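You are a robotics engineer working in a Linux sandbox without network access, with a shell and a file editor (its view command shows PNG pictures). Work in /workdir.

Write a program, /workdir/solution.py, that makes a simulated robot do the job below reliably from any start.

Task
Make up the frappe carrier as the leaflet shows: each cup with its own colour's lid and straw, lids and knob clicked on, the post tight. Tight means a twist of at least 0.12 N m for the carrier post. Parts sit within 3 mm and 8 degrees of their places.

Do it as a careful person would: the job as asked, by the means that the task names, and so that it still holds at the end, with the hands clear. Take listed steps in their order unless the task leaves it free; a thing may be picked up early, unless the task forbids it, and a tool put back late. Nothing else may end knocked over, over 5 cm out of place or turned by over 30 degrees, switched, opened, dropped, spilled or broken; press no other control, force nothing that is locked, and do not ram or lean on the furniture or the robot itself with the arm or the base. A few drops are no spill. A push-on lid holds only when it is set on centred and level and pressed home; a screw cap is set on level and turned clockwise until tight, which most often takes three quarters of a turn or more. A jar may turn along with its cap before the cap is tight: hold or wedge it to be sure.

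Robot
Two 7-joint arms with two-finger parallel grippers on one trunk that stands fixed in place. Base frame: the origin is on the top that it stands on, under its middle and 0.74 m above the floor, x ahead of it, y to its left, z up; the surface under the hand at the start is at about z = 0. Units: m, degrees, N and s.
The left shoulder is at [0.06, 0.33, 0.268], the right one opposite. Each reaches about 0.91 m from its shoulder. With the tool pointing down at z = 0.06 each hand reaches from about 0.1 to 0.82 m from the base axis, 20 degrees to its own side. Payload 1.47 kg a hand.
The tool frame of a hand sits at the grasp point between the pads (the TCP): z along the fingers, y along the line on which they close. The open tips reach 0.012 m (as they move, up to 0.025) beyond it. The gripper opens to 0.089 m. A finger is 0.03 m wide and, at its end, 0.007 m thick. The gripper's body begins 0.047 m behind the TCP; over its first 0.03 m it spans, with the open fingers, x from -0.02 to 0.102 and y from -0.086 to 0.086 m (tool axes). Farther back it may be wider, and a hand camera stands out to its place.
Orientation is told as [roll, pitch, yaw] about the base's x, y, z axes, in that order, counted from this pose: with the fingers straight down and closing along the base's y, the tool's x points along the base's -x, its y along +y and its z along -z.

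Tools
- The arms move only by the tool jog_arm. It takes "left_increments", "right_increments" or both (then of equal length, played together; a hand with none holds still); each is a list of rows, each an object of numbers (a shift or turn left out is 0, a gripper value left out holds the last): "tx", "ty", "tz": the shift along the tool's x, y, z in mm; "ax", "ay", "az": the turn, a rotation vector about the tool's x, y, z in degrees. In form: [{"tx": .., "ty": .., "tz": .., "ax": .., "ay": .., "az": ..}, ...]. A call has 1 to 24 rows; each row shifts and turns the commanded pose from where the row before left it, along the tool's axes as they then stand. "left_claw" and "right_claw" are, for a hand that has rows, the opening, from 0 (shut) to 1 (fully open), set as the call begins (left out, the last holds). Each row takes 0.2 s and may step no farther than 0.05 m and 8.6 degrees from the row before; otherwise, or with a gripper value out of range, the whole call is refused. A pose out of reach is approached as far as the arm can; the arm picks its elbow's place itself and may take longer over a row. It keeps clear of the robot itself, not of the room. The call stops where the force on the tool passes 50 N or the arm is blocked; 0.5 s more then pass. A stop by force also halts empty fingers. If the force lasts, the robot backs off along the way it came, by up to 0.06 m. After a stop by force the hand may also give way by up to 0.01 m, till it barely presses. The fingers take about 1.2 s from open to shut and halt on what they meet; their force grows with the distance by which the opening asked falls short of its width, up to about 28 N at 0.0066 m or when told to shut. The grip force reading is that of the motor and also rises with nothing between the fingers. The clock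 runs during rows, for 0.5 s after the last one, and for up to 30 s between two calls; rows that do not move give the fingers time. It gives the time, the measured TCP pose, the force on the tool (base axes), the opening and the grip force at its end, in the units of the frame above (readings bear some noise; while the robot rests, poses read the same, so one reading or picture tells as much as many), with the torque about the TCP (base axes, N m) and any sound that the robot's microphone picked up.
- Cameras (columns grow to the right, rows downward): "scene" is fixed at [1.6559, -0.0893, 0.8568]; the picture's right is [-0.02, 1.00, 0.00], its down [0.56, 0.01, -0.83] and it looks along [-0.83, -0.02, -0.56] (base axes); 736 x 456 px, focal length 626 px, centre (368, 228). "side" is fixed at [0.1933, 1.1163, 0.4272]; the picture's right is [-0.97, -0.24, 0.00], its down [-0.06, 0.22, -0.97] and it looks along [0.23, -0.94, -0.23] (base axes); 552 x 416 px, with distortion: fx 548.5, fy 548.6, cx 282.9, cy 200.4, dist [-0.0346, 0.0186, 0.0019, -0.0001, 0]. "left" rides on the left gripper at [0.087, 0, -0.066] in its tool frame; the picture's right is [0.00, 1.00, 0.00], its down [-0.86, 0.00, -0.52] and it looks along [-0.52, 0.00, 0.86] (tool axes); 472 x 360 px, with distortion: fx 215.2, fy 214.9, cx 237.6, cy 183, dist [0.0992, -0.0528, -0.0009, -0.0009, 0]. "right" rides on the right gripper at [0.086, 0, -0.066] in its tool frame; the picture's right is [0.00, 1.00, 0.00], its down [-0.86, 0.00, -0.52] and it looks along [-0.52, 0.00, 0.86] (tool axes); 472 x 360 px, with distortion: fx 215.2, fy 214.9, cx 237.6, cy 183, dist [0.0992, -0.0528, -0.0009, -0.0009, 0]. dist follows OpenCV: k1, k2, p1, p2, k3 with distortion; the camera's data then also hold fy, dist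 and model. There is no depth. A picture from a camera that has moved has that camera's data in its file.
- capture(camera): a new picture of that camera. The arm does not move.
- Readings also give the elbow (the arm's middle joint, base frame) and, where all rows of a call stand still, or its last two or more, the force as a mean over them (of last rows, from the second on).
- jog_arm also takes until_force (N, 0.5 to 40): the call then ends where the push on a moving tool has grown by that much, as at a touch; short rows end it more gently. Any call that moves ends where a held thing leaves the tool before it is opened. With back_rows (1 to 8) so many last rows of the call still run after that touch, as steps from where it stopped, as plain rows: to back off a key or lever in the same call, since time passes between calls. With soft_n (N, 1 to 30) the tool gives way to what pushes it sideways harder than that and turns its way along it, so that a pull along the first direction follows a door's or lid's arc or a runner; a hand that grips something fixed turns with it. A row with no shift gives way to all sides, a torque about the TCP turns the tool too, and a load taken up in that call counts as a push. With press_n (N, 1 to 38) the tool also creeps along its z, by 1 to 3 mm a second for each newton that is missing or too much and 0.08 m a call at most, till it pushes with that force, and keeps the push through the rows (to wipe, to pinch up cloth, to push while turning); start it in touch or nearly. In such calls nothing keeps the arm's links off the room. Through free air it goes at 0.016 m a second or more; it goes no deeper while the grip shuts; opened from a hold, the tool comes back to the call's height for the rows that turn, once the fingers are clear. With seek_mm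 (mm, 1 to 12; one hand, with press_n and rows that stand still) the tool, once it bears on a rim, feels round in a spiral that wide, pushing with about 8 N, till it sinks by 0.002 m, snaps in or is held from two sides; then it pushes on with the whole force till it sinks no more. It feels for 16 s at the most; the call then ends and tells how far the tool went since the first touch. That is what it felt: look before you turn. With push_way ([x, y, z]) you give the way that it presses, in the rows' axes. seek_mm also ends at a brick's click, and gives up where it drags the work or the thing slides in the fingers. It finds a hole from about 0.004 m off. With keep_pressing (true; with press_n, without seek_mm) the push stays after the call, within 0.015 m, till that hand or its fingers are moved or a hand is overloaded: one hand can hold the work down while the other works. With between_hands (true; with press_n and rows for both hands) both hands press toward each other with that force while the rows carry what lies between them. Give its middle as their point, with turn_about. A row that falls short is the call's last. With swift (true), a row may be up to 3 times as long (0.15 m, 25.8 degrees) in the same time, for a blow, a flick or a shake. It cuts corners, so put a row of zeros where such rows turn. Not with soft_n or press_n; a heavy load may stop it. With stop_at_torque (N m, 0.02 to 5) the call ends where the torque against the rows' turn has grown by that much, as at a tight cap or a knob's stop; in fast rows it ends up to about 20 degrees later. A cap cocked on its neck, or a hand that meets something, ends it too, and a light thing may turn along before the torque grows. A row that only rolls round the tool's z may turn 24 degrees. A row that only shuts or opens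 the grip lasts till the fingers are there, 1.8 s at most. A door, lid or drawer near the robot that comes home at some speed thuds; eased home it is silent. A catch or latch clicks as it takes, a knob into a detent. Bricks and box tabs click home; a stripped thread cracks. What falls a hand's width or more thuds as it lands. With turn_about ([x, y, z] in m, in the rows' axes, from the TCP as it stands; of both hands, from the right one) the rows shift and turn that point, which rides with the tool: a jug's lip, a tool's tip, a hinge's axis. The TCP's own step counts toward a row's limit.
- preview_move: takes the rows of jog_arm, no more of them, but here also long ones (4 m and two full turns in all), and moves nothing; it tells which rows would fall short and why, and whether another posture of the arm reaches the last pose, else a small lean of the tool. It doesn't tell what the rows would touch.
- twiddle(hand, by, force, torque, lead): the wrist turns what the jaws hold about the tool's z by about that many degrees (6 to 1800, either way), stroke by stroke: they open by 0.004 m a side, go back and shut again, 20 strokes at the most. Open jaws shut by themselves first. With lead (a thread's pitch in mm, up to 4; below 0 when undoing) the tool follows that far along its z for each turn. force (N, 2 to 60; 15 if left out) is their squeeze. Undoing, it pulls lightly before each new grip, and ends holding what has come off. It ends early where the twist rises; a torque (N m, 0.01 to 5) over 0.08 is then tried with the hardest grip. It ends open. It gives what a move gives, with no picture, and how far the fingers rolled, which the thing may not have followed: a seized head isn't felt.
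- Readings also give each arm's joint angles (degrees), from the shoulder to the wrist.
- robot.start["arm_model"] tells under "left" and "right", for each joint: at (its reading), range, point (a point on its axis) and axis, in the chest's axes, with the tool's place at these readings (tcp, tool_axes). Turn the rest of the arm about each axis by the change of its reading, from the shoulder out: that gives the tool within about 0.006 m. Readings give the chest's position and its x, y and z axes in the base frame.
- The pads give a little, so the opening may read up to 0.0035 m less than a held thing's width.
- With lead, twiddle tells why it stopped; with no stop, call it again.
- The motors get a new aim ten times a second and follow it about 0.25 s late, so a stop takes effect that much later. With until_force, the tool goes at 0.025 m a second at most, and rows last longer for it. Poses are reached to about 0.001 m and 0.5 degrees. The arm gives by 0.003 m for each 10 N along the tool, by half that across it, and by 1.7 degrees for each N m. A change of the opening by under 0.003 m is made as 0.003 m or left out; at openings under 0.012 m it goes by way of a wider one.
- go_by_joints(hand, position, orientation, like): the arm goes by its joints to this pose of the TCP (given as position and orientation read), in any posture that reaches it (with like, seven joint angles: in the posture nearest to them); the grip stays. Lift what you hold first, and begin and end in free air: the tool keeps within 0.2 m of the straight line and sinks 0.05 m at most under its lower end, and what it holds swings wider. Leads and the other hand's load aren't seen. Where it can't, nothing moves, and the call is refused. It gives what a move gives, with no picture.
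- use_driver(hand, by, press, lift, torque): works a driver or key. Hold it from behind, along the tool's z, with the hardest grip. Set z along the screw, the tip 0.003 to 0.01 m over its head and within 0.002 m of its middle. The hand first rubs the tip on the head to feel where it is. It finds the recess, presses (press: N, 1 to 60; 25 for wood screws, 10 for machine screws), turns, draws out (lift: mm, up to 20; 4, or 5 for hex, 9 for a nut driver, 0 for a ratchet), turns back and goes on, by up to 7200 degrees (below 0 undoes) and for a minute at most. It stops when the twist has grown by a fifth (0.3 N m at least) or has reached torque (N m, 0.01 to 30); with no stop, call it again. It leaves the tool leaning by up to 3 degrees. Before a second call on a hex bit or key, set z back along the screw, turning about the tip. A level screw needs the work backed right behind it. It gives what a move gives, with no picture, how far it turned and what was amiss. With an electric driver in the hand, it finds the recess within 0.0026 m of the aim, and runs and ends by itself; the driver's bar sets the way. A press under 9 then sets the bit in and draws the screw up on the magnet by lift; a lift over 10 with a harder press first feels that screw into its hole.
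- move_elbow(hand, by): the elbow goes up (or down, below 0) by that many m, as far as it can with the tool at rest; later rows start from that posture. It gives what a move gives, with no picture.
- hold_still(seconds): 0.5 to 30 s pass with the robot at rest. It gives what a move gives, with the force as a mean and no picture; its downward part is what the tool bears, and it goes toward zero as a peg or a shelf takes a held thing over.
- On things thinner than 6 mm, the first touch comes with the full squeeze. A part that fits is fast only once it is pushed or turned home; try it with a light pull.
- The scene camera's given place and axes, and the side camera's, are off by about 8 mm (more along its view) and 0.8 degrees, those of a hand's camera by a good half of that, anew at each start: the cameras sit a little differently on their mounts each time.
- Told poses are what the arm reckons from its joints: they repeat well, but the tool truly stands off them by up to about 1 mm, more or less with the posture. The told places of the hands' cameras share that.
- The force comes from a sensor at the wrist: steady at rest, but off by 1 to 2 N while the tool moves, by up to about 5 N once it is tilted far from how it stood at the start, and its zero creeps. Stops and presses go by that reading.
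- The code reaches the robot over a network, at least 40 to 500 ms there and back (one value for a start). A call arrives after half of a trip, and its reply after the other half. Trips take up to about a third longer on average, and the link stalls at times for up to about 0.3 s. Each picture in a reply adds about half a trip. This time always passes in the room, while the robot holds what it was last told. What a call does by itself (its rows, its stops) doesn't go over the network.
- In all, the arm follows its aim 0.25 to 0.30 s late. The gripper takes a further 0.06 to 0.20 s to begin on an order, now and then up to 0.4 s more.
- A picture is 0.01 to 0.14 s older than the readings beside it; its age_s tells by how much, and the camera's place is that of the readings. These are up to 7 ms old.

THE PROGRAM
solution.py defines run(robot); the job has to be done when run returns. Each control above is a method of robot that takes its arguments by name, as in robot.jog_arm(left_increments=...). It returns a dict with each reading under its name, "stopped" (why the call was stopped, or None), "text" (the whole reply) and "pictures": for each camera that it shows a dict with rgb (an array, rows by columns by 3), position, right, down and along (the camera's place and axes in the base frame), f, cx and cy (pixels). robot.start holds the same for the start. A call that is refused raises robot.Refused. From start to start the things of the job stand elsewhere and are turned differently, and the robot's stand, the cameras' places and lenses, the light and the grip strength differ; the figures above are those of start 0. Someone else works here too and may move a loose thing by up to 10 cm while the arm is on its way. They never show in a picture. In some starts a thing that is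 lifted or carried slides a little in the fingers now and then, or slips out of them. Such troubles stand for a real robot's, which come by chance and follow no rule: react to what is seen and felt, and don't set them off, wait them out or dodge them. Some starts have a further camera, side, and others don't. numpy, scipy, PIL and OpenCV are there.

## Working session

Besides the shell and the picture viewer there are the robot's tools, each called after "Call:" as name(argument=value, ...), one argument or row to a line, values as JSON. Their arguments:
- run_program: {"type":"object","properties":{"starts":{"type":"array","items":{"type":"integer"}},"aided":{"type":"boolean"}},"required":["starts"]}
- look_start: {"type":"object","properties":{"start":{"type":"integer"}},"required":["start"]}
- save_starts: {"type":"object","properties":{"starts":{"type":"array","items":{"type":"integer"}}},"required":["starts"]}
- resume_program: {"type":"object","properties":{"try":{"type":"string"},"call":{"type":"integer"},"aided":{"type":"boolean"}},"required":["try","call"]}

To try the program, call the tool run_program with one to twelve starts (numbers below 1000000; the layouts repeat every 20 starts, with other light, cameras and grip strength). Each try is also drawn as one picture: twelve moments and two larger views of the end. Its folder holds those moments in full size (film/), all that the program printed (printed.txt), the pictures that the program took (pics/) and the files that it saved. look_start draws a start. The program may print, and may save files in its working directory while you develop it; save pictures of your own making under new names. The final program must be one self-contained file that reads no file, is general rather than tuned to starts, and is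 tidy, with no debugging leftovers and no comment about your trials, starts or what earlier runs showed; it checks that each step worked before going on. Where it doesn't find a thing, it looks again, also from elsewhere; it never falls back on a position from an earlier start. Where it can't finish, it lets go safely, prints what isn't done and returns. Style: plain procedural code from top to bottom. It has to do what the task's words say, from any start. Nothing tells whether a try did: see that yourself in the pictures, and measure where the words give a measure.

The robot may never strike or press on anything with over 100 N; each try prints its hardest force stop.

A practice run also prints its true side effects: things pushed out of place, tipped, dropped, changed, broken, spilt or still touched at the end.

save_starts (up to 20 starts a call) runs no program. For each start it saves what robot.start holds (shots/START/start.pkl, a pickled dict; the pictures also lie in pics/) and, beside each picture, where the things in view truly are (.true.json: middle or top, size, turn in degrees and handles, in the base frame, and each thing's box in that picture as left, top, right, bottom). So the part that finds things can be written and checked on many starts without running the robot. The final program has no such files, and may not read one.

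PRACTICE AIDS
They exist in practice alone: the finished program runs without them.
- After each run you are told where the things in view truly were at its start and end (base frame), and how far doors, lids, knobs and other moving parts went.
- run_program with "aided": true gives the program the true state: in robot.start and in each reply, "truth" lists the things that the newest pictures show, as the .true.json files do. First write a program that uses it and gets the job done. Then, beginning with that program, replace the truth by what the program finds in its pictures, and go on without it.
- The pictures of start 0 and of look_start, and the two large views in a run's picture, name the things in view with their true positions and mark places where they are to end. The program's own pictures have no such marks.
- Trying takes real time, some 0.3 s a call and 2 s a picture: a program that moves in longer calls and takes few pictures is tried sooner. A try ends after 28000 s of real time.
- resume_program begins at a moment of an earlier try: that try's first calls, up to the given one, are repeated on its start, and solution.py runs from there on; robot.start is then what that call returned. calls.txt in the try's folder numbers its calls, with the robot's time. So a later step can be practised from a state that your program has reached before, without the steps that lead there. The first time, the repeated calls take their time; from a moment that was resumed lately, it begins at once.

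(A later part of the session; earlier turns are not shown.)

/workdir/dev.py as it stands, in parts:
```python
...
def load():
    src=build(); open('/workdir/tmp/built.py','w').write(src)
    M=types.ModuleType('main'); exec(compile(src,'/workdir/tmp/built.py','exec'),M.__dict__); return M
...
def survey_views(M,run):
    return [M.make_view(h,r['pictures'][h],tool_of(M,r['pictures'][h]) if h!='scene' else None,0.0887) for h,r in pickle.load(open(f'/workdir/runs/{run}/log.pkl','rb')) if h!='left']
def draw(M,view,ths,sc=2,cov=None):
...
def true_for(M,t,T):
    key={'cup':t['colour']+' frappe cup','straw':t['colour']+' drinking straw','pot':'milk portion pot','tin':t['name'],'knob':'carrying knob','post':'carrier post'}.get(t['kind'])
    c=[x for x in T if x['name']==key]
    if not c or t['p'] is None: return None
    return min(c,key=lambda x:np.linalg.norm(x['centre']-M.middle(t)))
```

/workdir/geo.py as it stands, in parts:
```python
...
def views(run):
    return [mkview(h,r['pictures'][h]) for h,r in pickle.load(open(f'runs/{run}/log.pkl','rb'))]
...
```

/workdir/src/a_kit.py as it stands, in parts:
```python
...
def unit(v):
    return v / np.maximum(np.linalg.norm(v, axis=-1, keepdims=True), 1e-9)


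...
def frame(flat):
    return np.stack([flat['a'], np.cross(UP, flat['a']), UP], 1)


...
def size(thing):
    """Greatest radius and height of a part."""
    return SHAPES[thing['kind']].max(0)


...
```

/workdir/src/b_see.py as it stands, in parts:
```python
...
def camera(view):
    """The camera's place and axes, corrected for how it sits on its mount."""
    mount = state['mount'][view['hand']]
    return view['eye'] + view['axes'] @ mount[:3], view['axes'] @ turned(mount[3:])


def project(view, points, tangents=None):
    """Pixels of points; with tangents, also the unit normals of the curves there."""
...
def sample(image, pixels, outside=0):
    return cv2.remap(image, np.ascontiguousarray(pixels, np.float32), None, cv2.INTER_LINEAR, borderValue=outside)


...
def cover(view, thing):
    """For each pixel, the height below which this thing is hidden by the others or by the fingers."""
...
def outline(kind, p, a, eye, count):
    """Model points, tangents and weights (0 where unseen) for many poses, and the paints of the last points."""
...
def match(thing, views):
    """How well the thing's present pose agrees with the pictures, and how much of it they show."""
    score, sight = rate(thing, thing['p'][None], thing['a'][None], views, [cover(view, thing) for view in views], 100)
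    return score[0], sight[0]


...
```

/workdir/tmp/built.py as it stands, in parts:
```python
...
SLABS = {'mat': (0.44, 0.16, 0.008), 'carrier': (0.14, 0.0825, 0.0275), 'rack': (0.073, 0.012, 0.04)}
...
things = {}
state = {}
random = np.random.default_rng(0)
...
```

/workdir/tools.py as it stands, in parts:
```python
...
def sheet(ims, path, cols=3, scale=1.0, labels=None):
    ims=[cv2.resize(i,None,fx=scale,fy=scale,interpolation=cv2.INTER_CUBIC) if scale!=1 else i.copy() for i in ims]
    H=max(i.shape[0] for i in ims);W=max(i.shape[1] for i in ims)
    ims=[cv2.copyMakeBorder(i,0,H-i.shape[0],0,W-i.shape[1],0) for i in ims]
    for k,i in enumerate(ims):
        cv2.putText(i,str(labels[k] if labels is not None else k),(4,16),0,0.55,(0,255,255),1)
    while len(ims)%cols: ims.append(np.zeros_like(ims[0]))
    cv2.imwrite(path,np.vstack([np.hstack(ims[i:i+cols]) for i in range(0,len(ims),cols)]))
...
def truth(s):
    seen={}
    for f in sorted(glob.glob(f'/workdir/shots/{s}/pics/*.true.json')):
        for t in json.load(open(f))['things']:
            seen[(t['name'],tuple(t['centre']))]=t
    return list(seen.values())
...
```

```bash
cd /workdir && cat tmp/o1 tmp/o2; top -bn1 | head -12
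```

```text
1 leaflet 0.56 | rcup 0.79 | ycup 0.73(up 0.17) ERR [-0.  1. -0.] 88/88 | gcup 0.77 | bcup 0.85 | rlid 0.55(up 0.54) | ylid 0.77 | glid 0.59(up 0.59) | blid 0.76 | rstraw 0.37(up 0.27) ERR [ 313. -362.   -2.] 171/0 | ystraw 0.48(up 0.33) ERR [ 112. -360.  -56.] 78/0 | gstraw 0.33(up 0.27) ERR [ 381. -481.   -3.] 174/0 | bstraw 0.74(up 0.38) ERR [-161.   22.  -29.] 44/0 | stin 0.42(up 0.25) ERR [-132.  339.   -4.] 130/0 | ctin 0.42(up 0.28) ERR [ 288. -513.    1.] 2/0 | kknob 0.44(up 0.29) | ppost 0.67 | mpot 0.75 | mpot 0.66 | mpot 0.62 | mpot 0.61 145
13 leaflet 0.38 | rcup 0.81 | ycup 0.84 | gcup 0.52(up 0.20) ERR [-2. -1.  3.] 137/49 | bcup 0.69(up 0.33) ERR [-1.  0.  2.] 55/55 | rlid 0.66 | ylid 0.78 | glid 0.73 | blid 0.72 | rstraw 0.35(up 0.21) ERR [ 357. -348.   -4.] 164/0 | ystraw 0.41(up 0.32) ERR [ 429. -360.   -1.] 175/0 | gstraw 0.43(up 0.34) ERR [ 323. -523.   -8.] 162/0 | bstraw 0.69(up 0.26) ERR [-172.   52.  -25.] 40/0 | stin 0.53(up 0.24) ERR [ 102. -565.  -19.] 80/0 | ctin 0.46(up 0.44) | kknob 0.44(up 0.36) | ppost 0.66 | mpot 0.77 | mpot 0.73 | mpot 0.68(up 0.52) ERR [-2. -0. -0.] 19/21 | mpot 0.56(up 0.52) 124
2 leaflet 0.56 | rcup 0.71(up 0.23) ERR [ 1. -0.  0.] 89/89 | ycup 0.81 | gcup 0.79 | bcup 0.74(up 0.26) ERR [2. 1. 2.] 89/88 | rlid 0.73 | ylid 0.75 | glid 0.73 | blid 0.65 | rstraw 0.48(up 0.21) ERR [ 247. -495.  -47.] 64/0 | ystraw 0.43(up 0.39) | gstraw 0.40(up 0.29) ERR [ 366. -511.   -2.] 176/0 | bstraw 0.53(up 0.23) ERR [ 224. -455.  -22.] 142/0 | stin 0.44(up 0.32) ERR [ 354. -658.   -4.] 35/0 | ctin 0.48(up 0.27) ERR [ 711. -467.   -4.] 138/0 | kknob 0.46(up 0.43) ERR [-3. -0.  1.] 35/0 | ppost 0.73 | mpot 0.76 | mpot 0.70 | mpot 0.68 | mpot 0.54(up 0.48) 183
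7 leaflet 0.57 | rcup 0.81 | ycup 0.73 | gcup 0.81 | bcup 0.87 | rlid 0.61 | ylid 0.67 | glid 0.69 | blid 0.76 | rstraw 0.32(up 0.23) ERR [ 364. -320.   -3.] 168/0 | ystraw 0.34(up 0.29) ERR [ 242. -362.   -5.] 155/0 | gstraw 0.40(up 0.25) ERR [ 445. -398.   -2.] 168/0 | bstraw 0.68(up 0.37) ERR [-168.   48.  -25.] 40/0 | stin 0.51(up 0.32) ERR [ 15. 464. -21.] 92/0 | ctin 0.40(up 0.33) ERR [ 18. 332. -20.] 85/0 | kknob 0.39(up 0.25) ERR [-3.  1.  0.] 39/0 | ppost 0.70 | mpot 0.76 | mpot 0.59(up 0.59) ERR [ 1. -0. -2.] 1/83 | mpot 0.56(up 0.51) ERR [ 0. -1.  4.] 164/0 | mpot 0.52(up 0.45) 145
8 leaflet 0.54 | rcup 0.76 | ycup 0.69(up 0.21) ERR [-1. -1.  0.] 88/88 | gcup 0.84 | bcup 0.86 | rlid 0.63 | ylid 0.76 | glid 0.74 | blid 0.78 | rstraw 0.34(up 0.28) ERR [ 389. -389.   -2.] 177/0 | ystraw 0.52(up 0.25) ERR [  99. -361.  -51.] 107/0 | gstraw 0.38(up 0.36) ERR [ 401. -467.   -3.] 12/0 | bstraw 0.64(up 0.42) ERR [-166.   34.  -27.] 43/0 | stin 0.48(up 0.46) | ctin 0.38(up 0.36) | kknob 0.16(up 0.07) ERR [-4. -0.  2.] 55/0 | ppost 0.72 | mpot 0.78 | mpot 0.68 | mpot 0.65 | mpot 0.60(up 0.43) ERR [-4. -3.  6.] 150/0 117
12 leaflet 0.54 | rcup 0.70 | ycup 0.75 | gcup 0.68(up 0.10) ERR [ 1.  1. -0.] 90/88 | bcup 0.82 | rlid 0.51(up 0.43) | ylid 0.73 | glid 0.64 | blid 0.73 | rstraw 0.41(up 0.29) ERR [ 417. -166.   -2.] 166/0 | ystraw 0.35(up 0.30) ERR [ 371. -245.   -4.] 173/0 | gstraw 0.52(up 0.21) ERR [ 319. -586.  -46.] 66/0 | bstraw 0.66(up 0.20) ERR [-232.   19.  -30.] 47/0 | stin 0.52(up 0.24) ERR [-17. 393.  -3.] 141/0 | ctin 0.36(up 0.29) ERR [ 678. -473.  -21.] 92/0 | kknob 0.27(up 0.16) ERR [ 0. -3.  2.] 49/0 | ppost 0.69 | mpot 0.74 | mpot 0.63 | mpot 0.54(up 0.50) | mpot 0.48(up 0.41) ERR [-2. -2.  4.] 158/0 184
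top - 08:03:59 up  1:10,  0 users,  load average: 3.78, 3.27, 1.97
Tasks: 85 total, 3 running, 82 sleep, 0 d-sleep, 0 stopped, 0 zombie
%Cpu(s): 93.5 us,  4.3 sy,  0.0 ni,  0.0 id,  0.0 wa,  0.0 hi,  0.0 si,  2.2 st 
MiB Mem :   3984.7 total,   3405.5 free,    535.0 used,    262.0 buff/cache     
MiB Swap:      0.0 total,      0.0 free,      0.0 used.   3449.8 avail Mem 

  PID USER      PR  NI    VIRT    RES    SHR S  %CPU  %MEM     TIME+ COMMAND
 2059 agent     20   0  625164 167428  48324 R  90.0   4.1   9:33.98 python3.13
 2060 agent     20   0  633756 175876  48172 R  90.0   4.3   9:36.96 python3.13
 1976 root      20   0       0      0      0 I   4.7   0.0   0:08.59 kdamond.0
    1 root      10 -10   67416  13200   9888 S   0.0   0.3   0:22.86 process_a+
    2 root      20   0       0      0      0 S   0.0   0.0   0:00.00 kthreadd
```

```bash
cd /workdir && kill -- -$(cat /tmp/bash_jobs.1000/bfc96315ffb3/pid); cat > tmp/t4.py <<'E'
import sys; sys.path.insert(0,'/workdir')
from dev import *
M=load(); ims=[]
for s in (1,12):
    V=survey_views(M,f'006_start{s}')[:10]; th,st=pickle.load(open(f'tmp/su{s}.pkl','rb')); M.things.clear(); M.things.update(th); M.state.update(st); T=truth(s)
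    print(M.state['white'])
    L=[t for t in M.things.values() if t['kind'] in('straw','tin','knob')]
    for t in L:
        q=true_for(M,t,T); t['a']=M.UP; t['p']=np.array(q['centre'])-[0,0,M.size(t)[1]/2]
    for t in L: print(t['name'],np.round(M.match(t,V),2),' '.join('%.2f/%.1f'%M.match(t,[v]) for v in V))
    ims+=[draw(M,V[i],L,3)[250:,200:1100] for i in (8,9)]
sheet(ims,'tmp/a.png',2)
E
python3 tmp/t4.py
```

```text
{'right': array([125.0744, 106.3985,  86.0556], dtype=float32), 'scene': array([129.4862, 114.5762,  95.6776], dtype=float32)}
red straw [0.11 1.25] 0.16/0.1 0.00/0.1 0.06/0.0 0.06/0.0 0.06/0.0 0.06/0.0 0.06/0.0 0.06/0.0 0.15/0.7 0.15/0.4
yellow straw [0.29 3.13] 0.06/0.0 0.14/0.6 0.06/0.0 0.06/0.0 0.06/0.0 0.06/0.0 0.06/0.0 0.27/0.6 0.37/0.9 0.33/1.0
green straw [0.08 1.52] 0.00/0.4 0.08/0.1 0.06/0.0 0.06/0.0 0.06/0.0 0.06/0.0 0.06/0.0 0.06/0.0 0.18/1.0 0.00/0.1
blue straw [0.39 1.43] 0.51/0.4 0.12/0.1 0.06/0.0 0.06/0.0 0.06/0.0 0.06/0.0 0.06/0.0 0.06/0.0 0.31/1.0 0.06/0.0
sugar tin [0.23 5.75] 0.16/0.6 0.34/1.0 0.06/0.0 0.06/0.0 0.38/0.8 0.00/0.4 0.06/0.0 0.19/1.0 0.16/1.0 0.15/1.0
coffee tin [0.28 5.08] 0.25/1.0 0.66/0.9 0.06/0.0 0.06/0.0 0.50/0.4 0.25/0.6 0.06/0.0 0.00/0.2 0.16/1.0 0.15/1.0
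knob [0.21 3.74] 0.06/0.0 0.24/1.0 0.06/0.0 0.06/0.0 0.06/0.0 0.06/0.0 0.06/0.0 0.44/0.7 0.14/1.0 0.06/1.0
{'right': array([130.4991, 112.8173,  91.8809], dtype=float32), 'scene': array([109.6362,  93.4193,  79.8383], dtype=float32)}
red straw [0.19 3.13] 0.45/0.6 0.00/0.2 0.06/0.0 0.06/0.0 0.06/0.0 0.17/0.4 0.06/0.0 0.12/0.3 0.23/1.0 0.20/0.6
yellow straw [0.16 5.26] 0.16/0.7 0.00/0.8 0.06/0.0 0.06/0.0 0.14/0.9 0.11/0.0 0.06/0.0 0.18/0.9 0.49/1.0 0.15/1.0
green straw [0.14 2.15] 0.00/0.3 0.00/0.2 0.06/0.0 0.06/0.0 0.06/0.0 0.13/0.3 0.06/0.0 0.06/0.0 0.19/1.0 0.64/0.5
blue straw [0.11 2.05] 0.00/0.4 0.11/0.2 0.06/0.0 0.06/0.0 0.06/0.0 0.00/0.2 0.06/0.0 0.06/0.0 0.16/1.0 0.55/0.3
sugar tin [0.27 2.61] 0.06/0.0 0.09/0.4 0.06/0.0 0.06/0.0 0.00/0.1 0.06/0.0 0.06/0.0 0.50/0.7 0.61/0.4 0.15/1.0
coffee tin [0.25 6.93] 0.24/1.0 0.31/1.0 0.06/0.0 0.06/0.0 0.43/1.0 0.36/0.9 0.06/0.0 0.17/1.0 0.14/1.0 0.13/1.0
knob [0.11 7.38] 0.04/1.0 0.05/1.0 0.06/0.0 0.06/0.0 0.15/1.0 0.36/0.4 0.06/1.0 0.14/1.0 0.11/1.0 0.15/1.0
```

View /workdir/tmp/a.png

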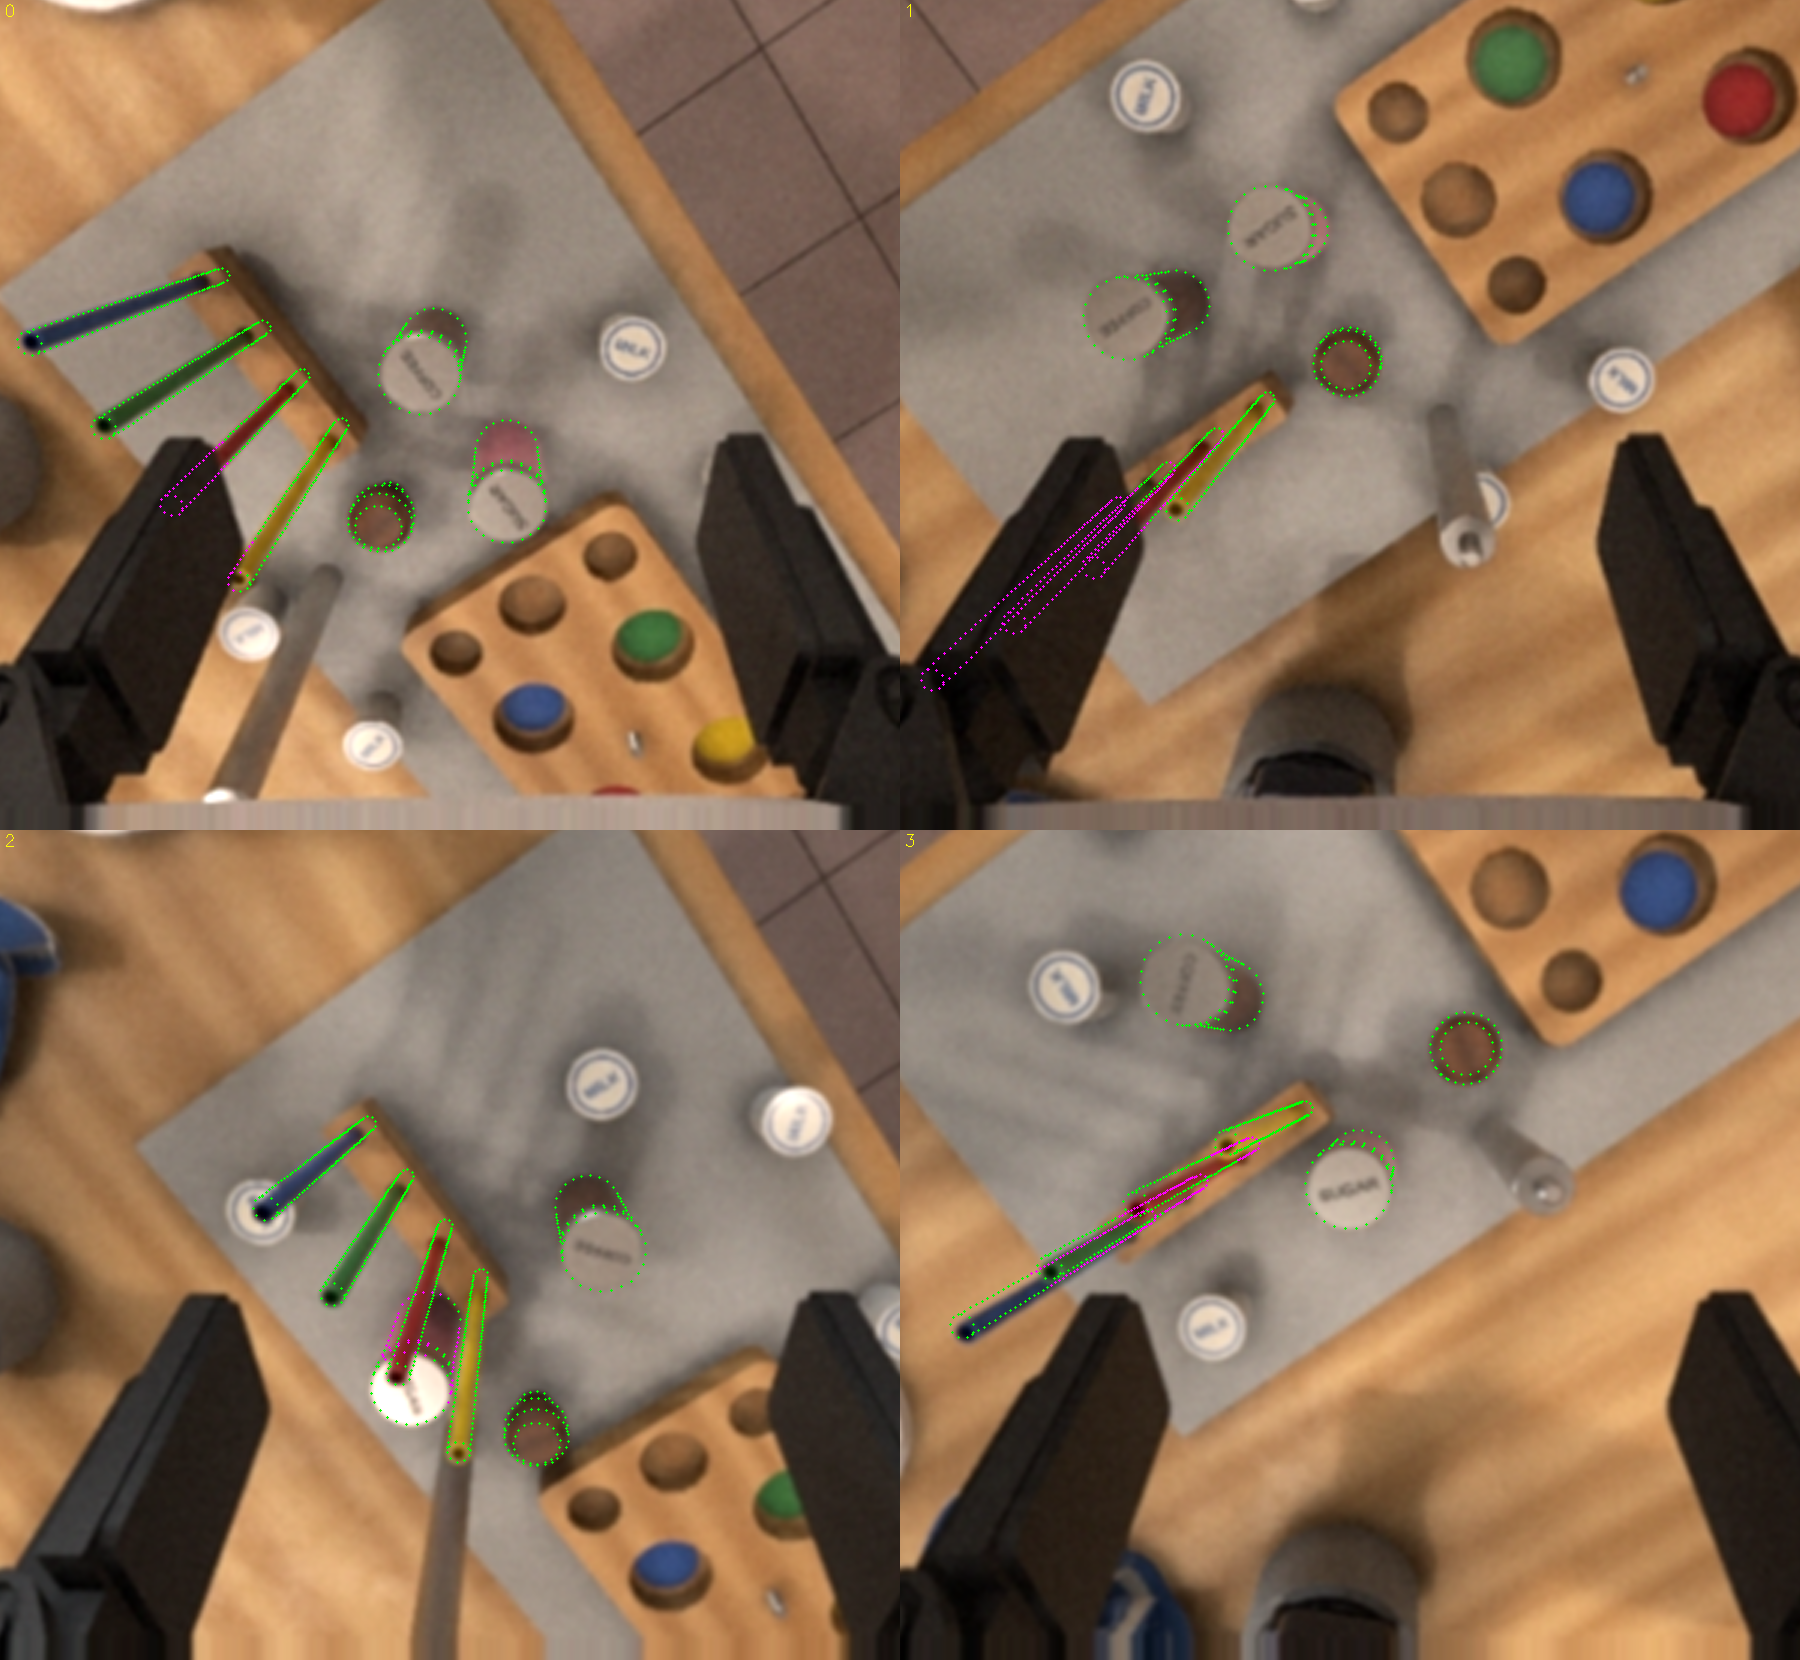

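```bash
cd /workdir && cat >> src/b_see.py <<'E'


def balance(views):
    """Takes the bare mat in these pictures of one camera as its neutral colour."""
    mat = things['mat']
    points = mat['p'] + random.uniform([-1, -1, 1], [1, 1, 1], (1, 800, 3)) * SLABS['mat'] @ frame(mat).T
    colours = [sample(view['image'], project(view, points))[sample(cover(view, mat), project(view, points), 9) < 0] for view in views]
    state['white'][views[0]['hand']] = np.median(np.concatenate(colours), 0)
E
cat > tmp/t4.py <<'E'
import sys; sys.path.insert(0,'/workdir')
from dev import *
M=load(); ims=[]
for s in (1,12,13,2,7,8):
    V=survey_views(M,f'006_start{s}')[:10]; th,st=pickle.load(open(f'tmp/su{s}.pkl','rb')); M.things.clear(); M.things.update(th); M.state.update(st); T=truth(s)
    M.balance(V); print(M.state['white']['right'])
    L=[t for t in M.things.values() if t['kind'] in('straw','tin','knob')]
    for t in L:
        q=true_for(M,t,T); t['a']=M.UP; t['p']=np.array(q['centre'])-[0,0,M.size(t)[1]/2]
    P=np.array([t['p'] for t in L if t['kind']=='straw']); M.things['rack'].update(p=P.mean(0)*[1,1,0],a=M.unit((P[1]-P[3])*[1,1,0]))
    for t in L: print(t['name'],np.round(M.match(t,V),2),' '.join('%.2f/%.1f'%M.match(t,[v]) for v in V if M.match(t,[v])[1]>0.3))
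E
python3 tmp/t4.py; grep -h -A8 '"red drinking' shots/0/pics/000_scene.true.json | head -20
```

```text
[125.7547 113.7811 102.9027]
red straw [0.19 0.92] 0.36/0.5
yellow straw [0.3  2.47] 0.09/0.5 0.31/0.5 0.38/0.7 0.40/0.8
green straw [0.13 1.22] 0.00/0.4 0.21/0.8
blue straw [0.13 1.11] 0.02/0.3 0.22/0.8
sugar tin [0.64 5.75] 0.69/0.6 0.63/1.0 0.71/0.8 0.70/0.4 0.67/1.0 0.63/1.0 0.46/1.0
coffee tin [0.52 5.08] 0.59/1.0 0.68/0.9 0.71/0.4 0.69/0.6 0.28/1.0 0.39/1.0
knob [0.64 3.74] 0.54/1.0 0.75/0.7 0.77/1.0 0.45/1.0
[129.8647 118.7496 109.1197]
red straw [0.13 2.62] 0.00/0.5 0.18/0.3 0.19/0.8 0.09/0.6
yellow straw [0.22 4.4 ] 0.07/0.6 0.03/0.6 0.15/0.8 0.27/0.8 0.78/0.8 0.18/0.8
green straw [0.24 1.78] 0.22/0.8 0.63/0.4
blue straw [0.13 1.61] 0.00/0.4 0.19/0.8 0.55/0.3
sugar tin [0.42 2.52] 0.40/0.4 0.40/0.6 0.48/0.3 0.34/1.0
coffee tin [0.53 6.93] 0.48/1.0 0.52/1.0 0.60/1.0 0.55/0.9 0.70/1.0 0.49/1.0 0.38/1.0
knob [0.36 7.38] 0.36/1.0 0.31/1.0 0.35/1.0 0.36/0.4 0.12/1.0 0.36/1.0 0.64/1.0 0.35/1.0
[113.9484 112.5957 107.6192]
red straw [0.28 2.68] 0.65/0.4 0.20/0.6 0.30/0.8 0.12/0.7
yellow straw [0.29 4.15] 0.20/0.3 0.07/0.6 0.23/0.9 0.60/0.8 0.70/0.8 0.11/0.8
green straw [0.16 1.83] 0.21/0.8 0.18/0.5
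blue straw [0.26 1.58] 0.69/0.3 0.21/0.8 0.65/0.3
sugar tin [0.6  7.25] 0.54/1.0 0.59/1.0 0.69/1.0 0.65/1.0 0.56/0.7 0.57/1.0 0.64/0.6 0.52/1.0
coffee tin [0.51 3.49] 0.64/0.6 0.70/0.9 0.76/0.9 0.18/1.0
knob [0.44 6.47] 0.46/1.0 0.37/1.0 0.43/1.0 0.01/0.5 0.50/1.0 0.72/1.0 0.73/1.0
[140.7183 132.6076 115.2137]
red straw [0.32 2.6 ] 0.68/0.5 0.15/0.8 0.31/0.6
yellow straw [0.29 4.43] 0.33/0.7 0.20/0.6 0.29/0.8 0.25/0.8 0.32/0.8 0.33/0.8
green straw [0.17 1.75] 0.14/0.8 0.75/0.4
blue straw [0.18 1.66] 0.24/0.4 0.15/0.8 0.81/0.3
sugar tin [0.6 7.6] 0.57/1.0 0.56/1.0 0.67/1.0 0.69/0.9 0.51/0.7 0.63/1.0 0.66/1.0 0.48/1.0
coffee tin [0.53 6.27] 0.56/1.0 0.58/0.8 0.67/0.7 0.72/0.9 0.73/0.9 0.24/1.0 0.43/1.0
knob [0.48 5.09] 0.36/0.7 0.35/1.0 0.58/1.0 0.38/0.7 0.73/0.7 0.42/1.0
[137.9124 134.4398 123.8094]
red straw [0.26 2.64] 0.73/0.5 0.19/0.5 0.20/0.8 0.32/0.6
yellow straw [0.31 3.6 ] 0.71/0.3 0.11/0.5 0.44/0.6 0.52/0.6 0.22/0.8 0.17/0.8
green straw [0.06 1.71] 0.10/0.8 0.73/0.4
blue straw [0.11 1.56] 0.00/0.4 0.07/0.8 0.84/0.3
sugar tin [0.59 5.24] 0.70/0.9 0.59/1.0 0.70/0.6 0.66/1.0 0.36/0.6 0.52/1.0
coffee tin [0.65 7.  ] 0.71/1.0 0.71/1.0 0.78/1.0 0.77/1.0 0.76/1.0 0.43/1.0 0.42/1.0
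knob [0.63 3.5 ] 0.61/0.7 0.63/0.8 0.39/0.7 0.79/1.0
[159.5473 153.7937 146.3956]
red straw [0.16 2.22] 0.17/0.4 0.39/0.8 0.06/0.8
yellow straw [0.15 2.73] 0.01/0.7 0.11/0.5 0.39/0.8 0.13/0.8
green straw [0.11 1.17] 0.14/0.6 0.09/0.4
blue straw [0.03 1.17] 0.06/0.7
sugar tin [0.6  5.87] 0.64/0.9 0.60/1.0 0.70/0.9 0.62/1.0 0.50/0.9 0.51/1.0
coffee tin [0.55 5.87] 0.73/0.7 0.57/0.7 0.72/0.8 0.78/0.6 0.75/1.0 0.51/1.0 0.19/1.0
knob [0.31 2.23] 0.11/0.6 0.19/0.5 0.47/1.0
{"time_s": 0.0, "things": [{"name": "red frappe cup", "centre": [0.616, -0.285, 0.058], "size": [0.055, 0.055, 0.1], "yaw": -110.0, "tilt": 0, "foot_top_z": [0.008, 0.108], "box": [265, 239, 294, 292]}, {"name": "red drinking straw", "centre": [0.271, 0.09, 0.085], "size": [0.008, 0.008, 0.15], "yaw": 135.0, "tilt": 0, "foot_top_z": [0.01, 0.16], "box": [446, 146, 453, 191]}, {"name": "blue frappe cup", "centre": [0.52, -0.3, 0.058], "size": [0.055, 0.055, 0.1], "yaw": 133.0, "tilt": 0, "foot_top_z": [0.008, 0.108], "box": [265, 213, 291, 242]}, {"name": "blue drinking straw", "centre": [0.22, 0.141, 0.085], "size": [0.008, 0.008, 0.15], "yaw": 135.0, "tilt": 0, "foot_top_z": [0.01, 0.16], "box": [464, 137, 472, 182]}, {"name": "yellow frappe cup", "centre": [0.454, -0.252, 0.058], "size": [0.055, 0.055, 0.1], "yaw": -169.0, "tilt": 0, "foot_top_z": [0.008, 0.108], "box": [291, 197, 316, 246]}, {"name": "yellow drinking straw", "centre": [0.296, 0.064, 0.085], "size": [0.008, 0.008, 0.15], "yaw": 135.0, "tilt": 0, "foot_top_z": [0.01, 0.16], "box": [437, 151, 444, 197]}, {"name": "green frappe cup", "centre": [0.628, -0.404, 0.058], "size": [0.055, 0.055, 0.1], "yaw": -20.0, "tilt": 0, "foot_top_z": [0.008, 0.108], "box": [203, 241, 236, 295]}, {"name": "green drinking straw", "centre": [0.245, 0.115, 0.085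], "size": [0.008, 0.008, 0.15], "yaw": 135.0, "tilt": 0, "foot_top_z": [0.01, 0.16], "box": [456, 141, 463, 186]}, {"name": "milk portion pot", "centre": [0.357, -0.148, 0.022], "size": [0.035, 0.035, 0.028], "yaw": -130.0, "tilt": 0, "foot_top_z": [0.008, 0.036], "box": [345, 205, 359, 221]}, {"name": "milk portion pot", "centre": [0.536, 0.037, 0.022], "size": [0.035, 0.035, 0.028], "yaw": 30.0, "tilt": 0, "foot_top_z": [0.008, 0.036], "box": [426, 249, 442, 267]}, {"name": "milk portion pot", "centre": [0.284, 0.192, 0.022], "size": [0.035, 0.035, 0.028], "yaw": 168.0, "tilt": 0, "foot_top_z": [0.008, 0.036], "box": [483, 191, 497, 207]}, {"name": "milk portion pot", "centre": [0.214, 0.067, 0.022], "size": [0.035, 0.035, 0.028], "yaw": 115.0, "tilt": 0, "foot_top_z": [0.008, 0.036], "box": [430, 176, 444, 192]}, {"name": "coffee tin", "centre": [0.392, 0.143, 0.042], "size": [0.039, 0.039, 0.068], "yaw": -57.0, "tilt": 0, "foot_top_z": [0.008, 0.076], "box": [466, 199, 485, 232]}, {"name": "sugar tin", "centre": [0.368, 0.032, 0.042], "size": [0.039, 0.039, 0.068], "yaw": -162.0, "tilt": 0, "foot_top_z": [0.008, 0.076], "box": [419, 193, 436, 226]}, {"name": "carrier post", "centre": [0.301, -0.039, 0.089], "size": [0.02, 0.02, 0.162], "yaw": 135.0, "tilt": 0, "foot_top_z": [0.008, 0.17], "box": [393, 147, 403, 208]}, {"name": "carrying knob", "centre": [0.267, 0.012, 0.025], "size": [0.036, 0.036, 0.033], "yaw": -108.0, "tilt": 0, "foot_top_z": [0.008, 0.041], "box": [410, 186, 424, 202]}]}
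```

```bash
cd /workdir && cat > tmp/t5.py <<'E'
import sys; sys.path.insert(0,'/workdir')
from dev import *
M=load(); ims=[]
for s in (12,8):
    V=survey_views(M,f'006_start{s}')[:10]; th,st=pickle.load(open(f'tmp/su{s}.pkl','rb')); M.things.clear(); M.things.update(th); M.state.update(st); T=truth(s)
    M.balance(V)
    L=[t for t in M.things.values() if t['kind'] in('straw','tin','knob')]
    for t in L:
        q=true_for(M,t,T); t['a']=M.UP; t['p']=np.array(q['centre'])-[0,0,M.size(t)[1]/2]
    for t in L:
      if t['kind']=='tin': continue
      for v in ([V[8]] if t['kind']=='straw' else [V[0],V[8],V[9]]):
        X,Tn,w,paints=M.outline(t['kind'],t['p'][None],t['a'][None],M.camera(v)[0],100); uv,n=M.project(v,X,Tn); k=len(paints)
        f=M.sample(v['edges'],uv); e=f[...,0]*(n[...,0]**2-n[...,1]**2)+f[...,1]*2*n[...,0]*n[...,1]
        col=(M.sample(v['image'],uv[:,-k:])+8)/(M.state['white']['right']+8); h=cv2.cvtColor(col.astype(np.float32),cv2.COLOR_RGB2HSV)[0][w[0,-k:]>0]
        print(t['name'],'edge %.2f'%((e*w)[0,:-k].sum()/w[0,:-k].sum()),' '.join('%.0f/%.2f/%.2f'%tuple(x) for x in h))
E
python3 tmp/t5.py
```

```text
red straw edge 0.54 13/0.66/0.78 15/0.56/0.85 360/0.55/0.88 359/0.58/0.76
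yellow straw edge 0.63 47/0.70/0.93 48/0.55/0.87 50/0.63/1.26 49/0.71/1.03
green straw edge 0.70 68/0.40/0.61 69/0.36/0.66 120/0.28/0.75 127/0.38/0.62
blue straw edge 0.55 302/0.12/0.55 272/0.14/0.61 225/0.38/0.84 225/0.44/0.65
knob edge 0.65 2/0.05/0.67 21/0.24/0.54 11/0.12/0.61 22/0.31/0.51 21/0.30/0.72 18/0.32/0.78 22/0.34/0.78
knob edge 0.64 24/0.26/0.46 25/0.21/0.52 24/0.27/0.47 23/0.35/0.46 22/0.41/0.48 18/0.32/0.75 21/0.33/0.77 20/0.33/0.69
knob edge 0.74 22/0.19/0.65 19/0.15/0.76 23/0.17/0.66 18/0.13/0.70 21/0.38/0.73 20/0.38/0.80 20/0.36/0.68
red straw edge 0.47 20/0.56/0.80 5/0.52/0.66 6/0.49/0.69 2/0.62/0.63
yellow straw edge 0.59 41/0.66/0.87 44/0.46/0.89 45/0.51/0.99 46/0.73/0.85
green straw edge 0.42 45/0.43/0.65 103/0.28/0.55 117/0.19/0.65 114/0.37/0.49
blue straw edge 0.64 13/0.19/0.59 230/0.23/0.61 224/0.22/0.70 223/0.45/0.55
knob edge 0.01 26/0.26/0.31 27/0.24/0.30 35/0.20/0.32 28/0.25/0.31 32/0.22/0.31 30/0.25/0.31 34/0.26/0.30 26/0.23/0.33
knob edge 0.50 24/0.11/0.53 14/0.08/0.67 3/0.49/0.62 21/0.24/0.46 4/0.52/0.68 19/0.31/0.79 17/0.31/0.80 3/0.53/0.72
knob edge 0.70 22/0.08/0.64 21/0.29/0.48 17/0.16/0.48 21/0.35/0.46 20/0.30/0.85 19/0.27/0.78 18/0.27/0.76
```

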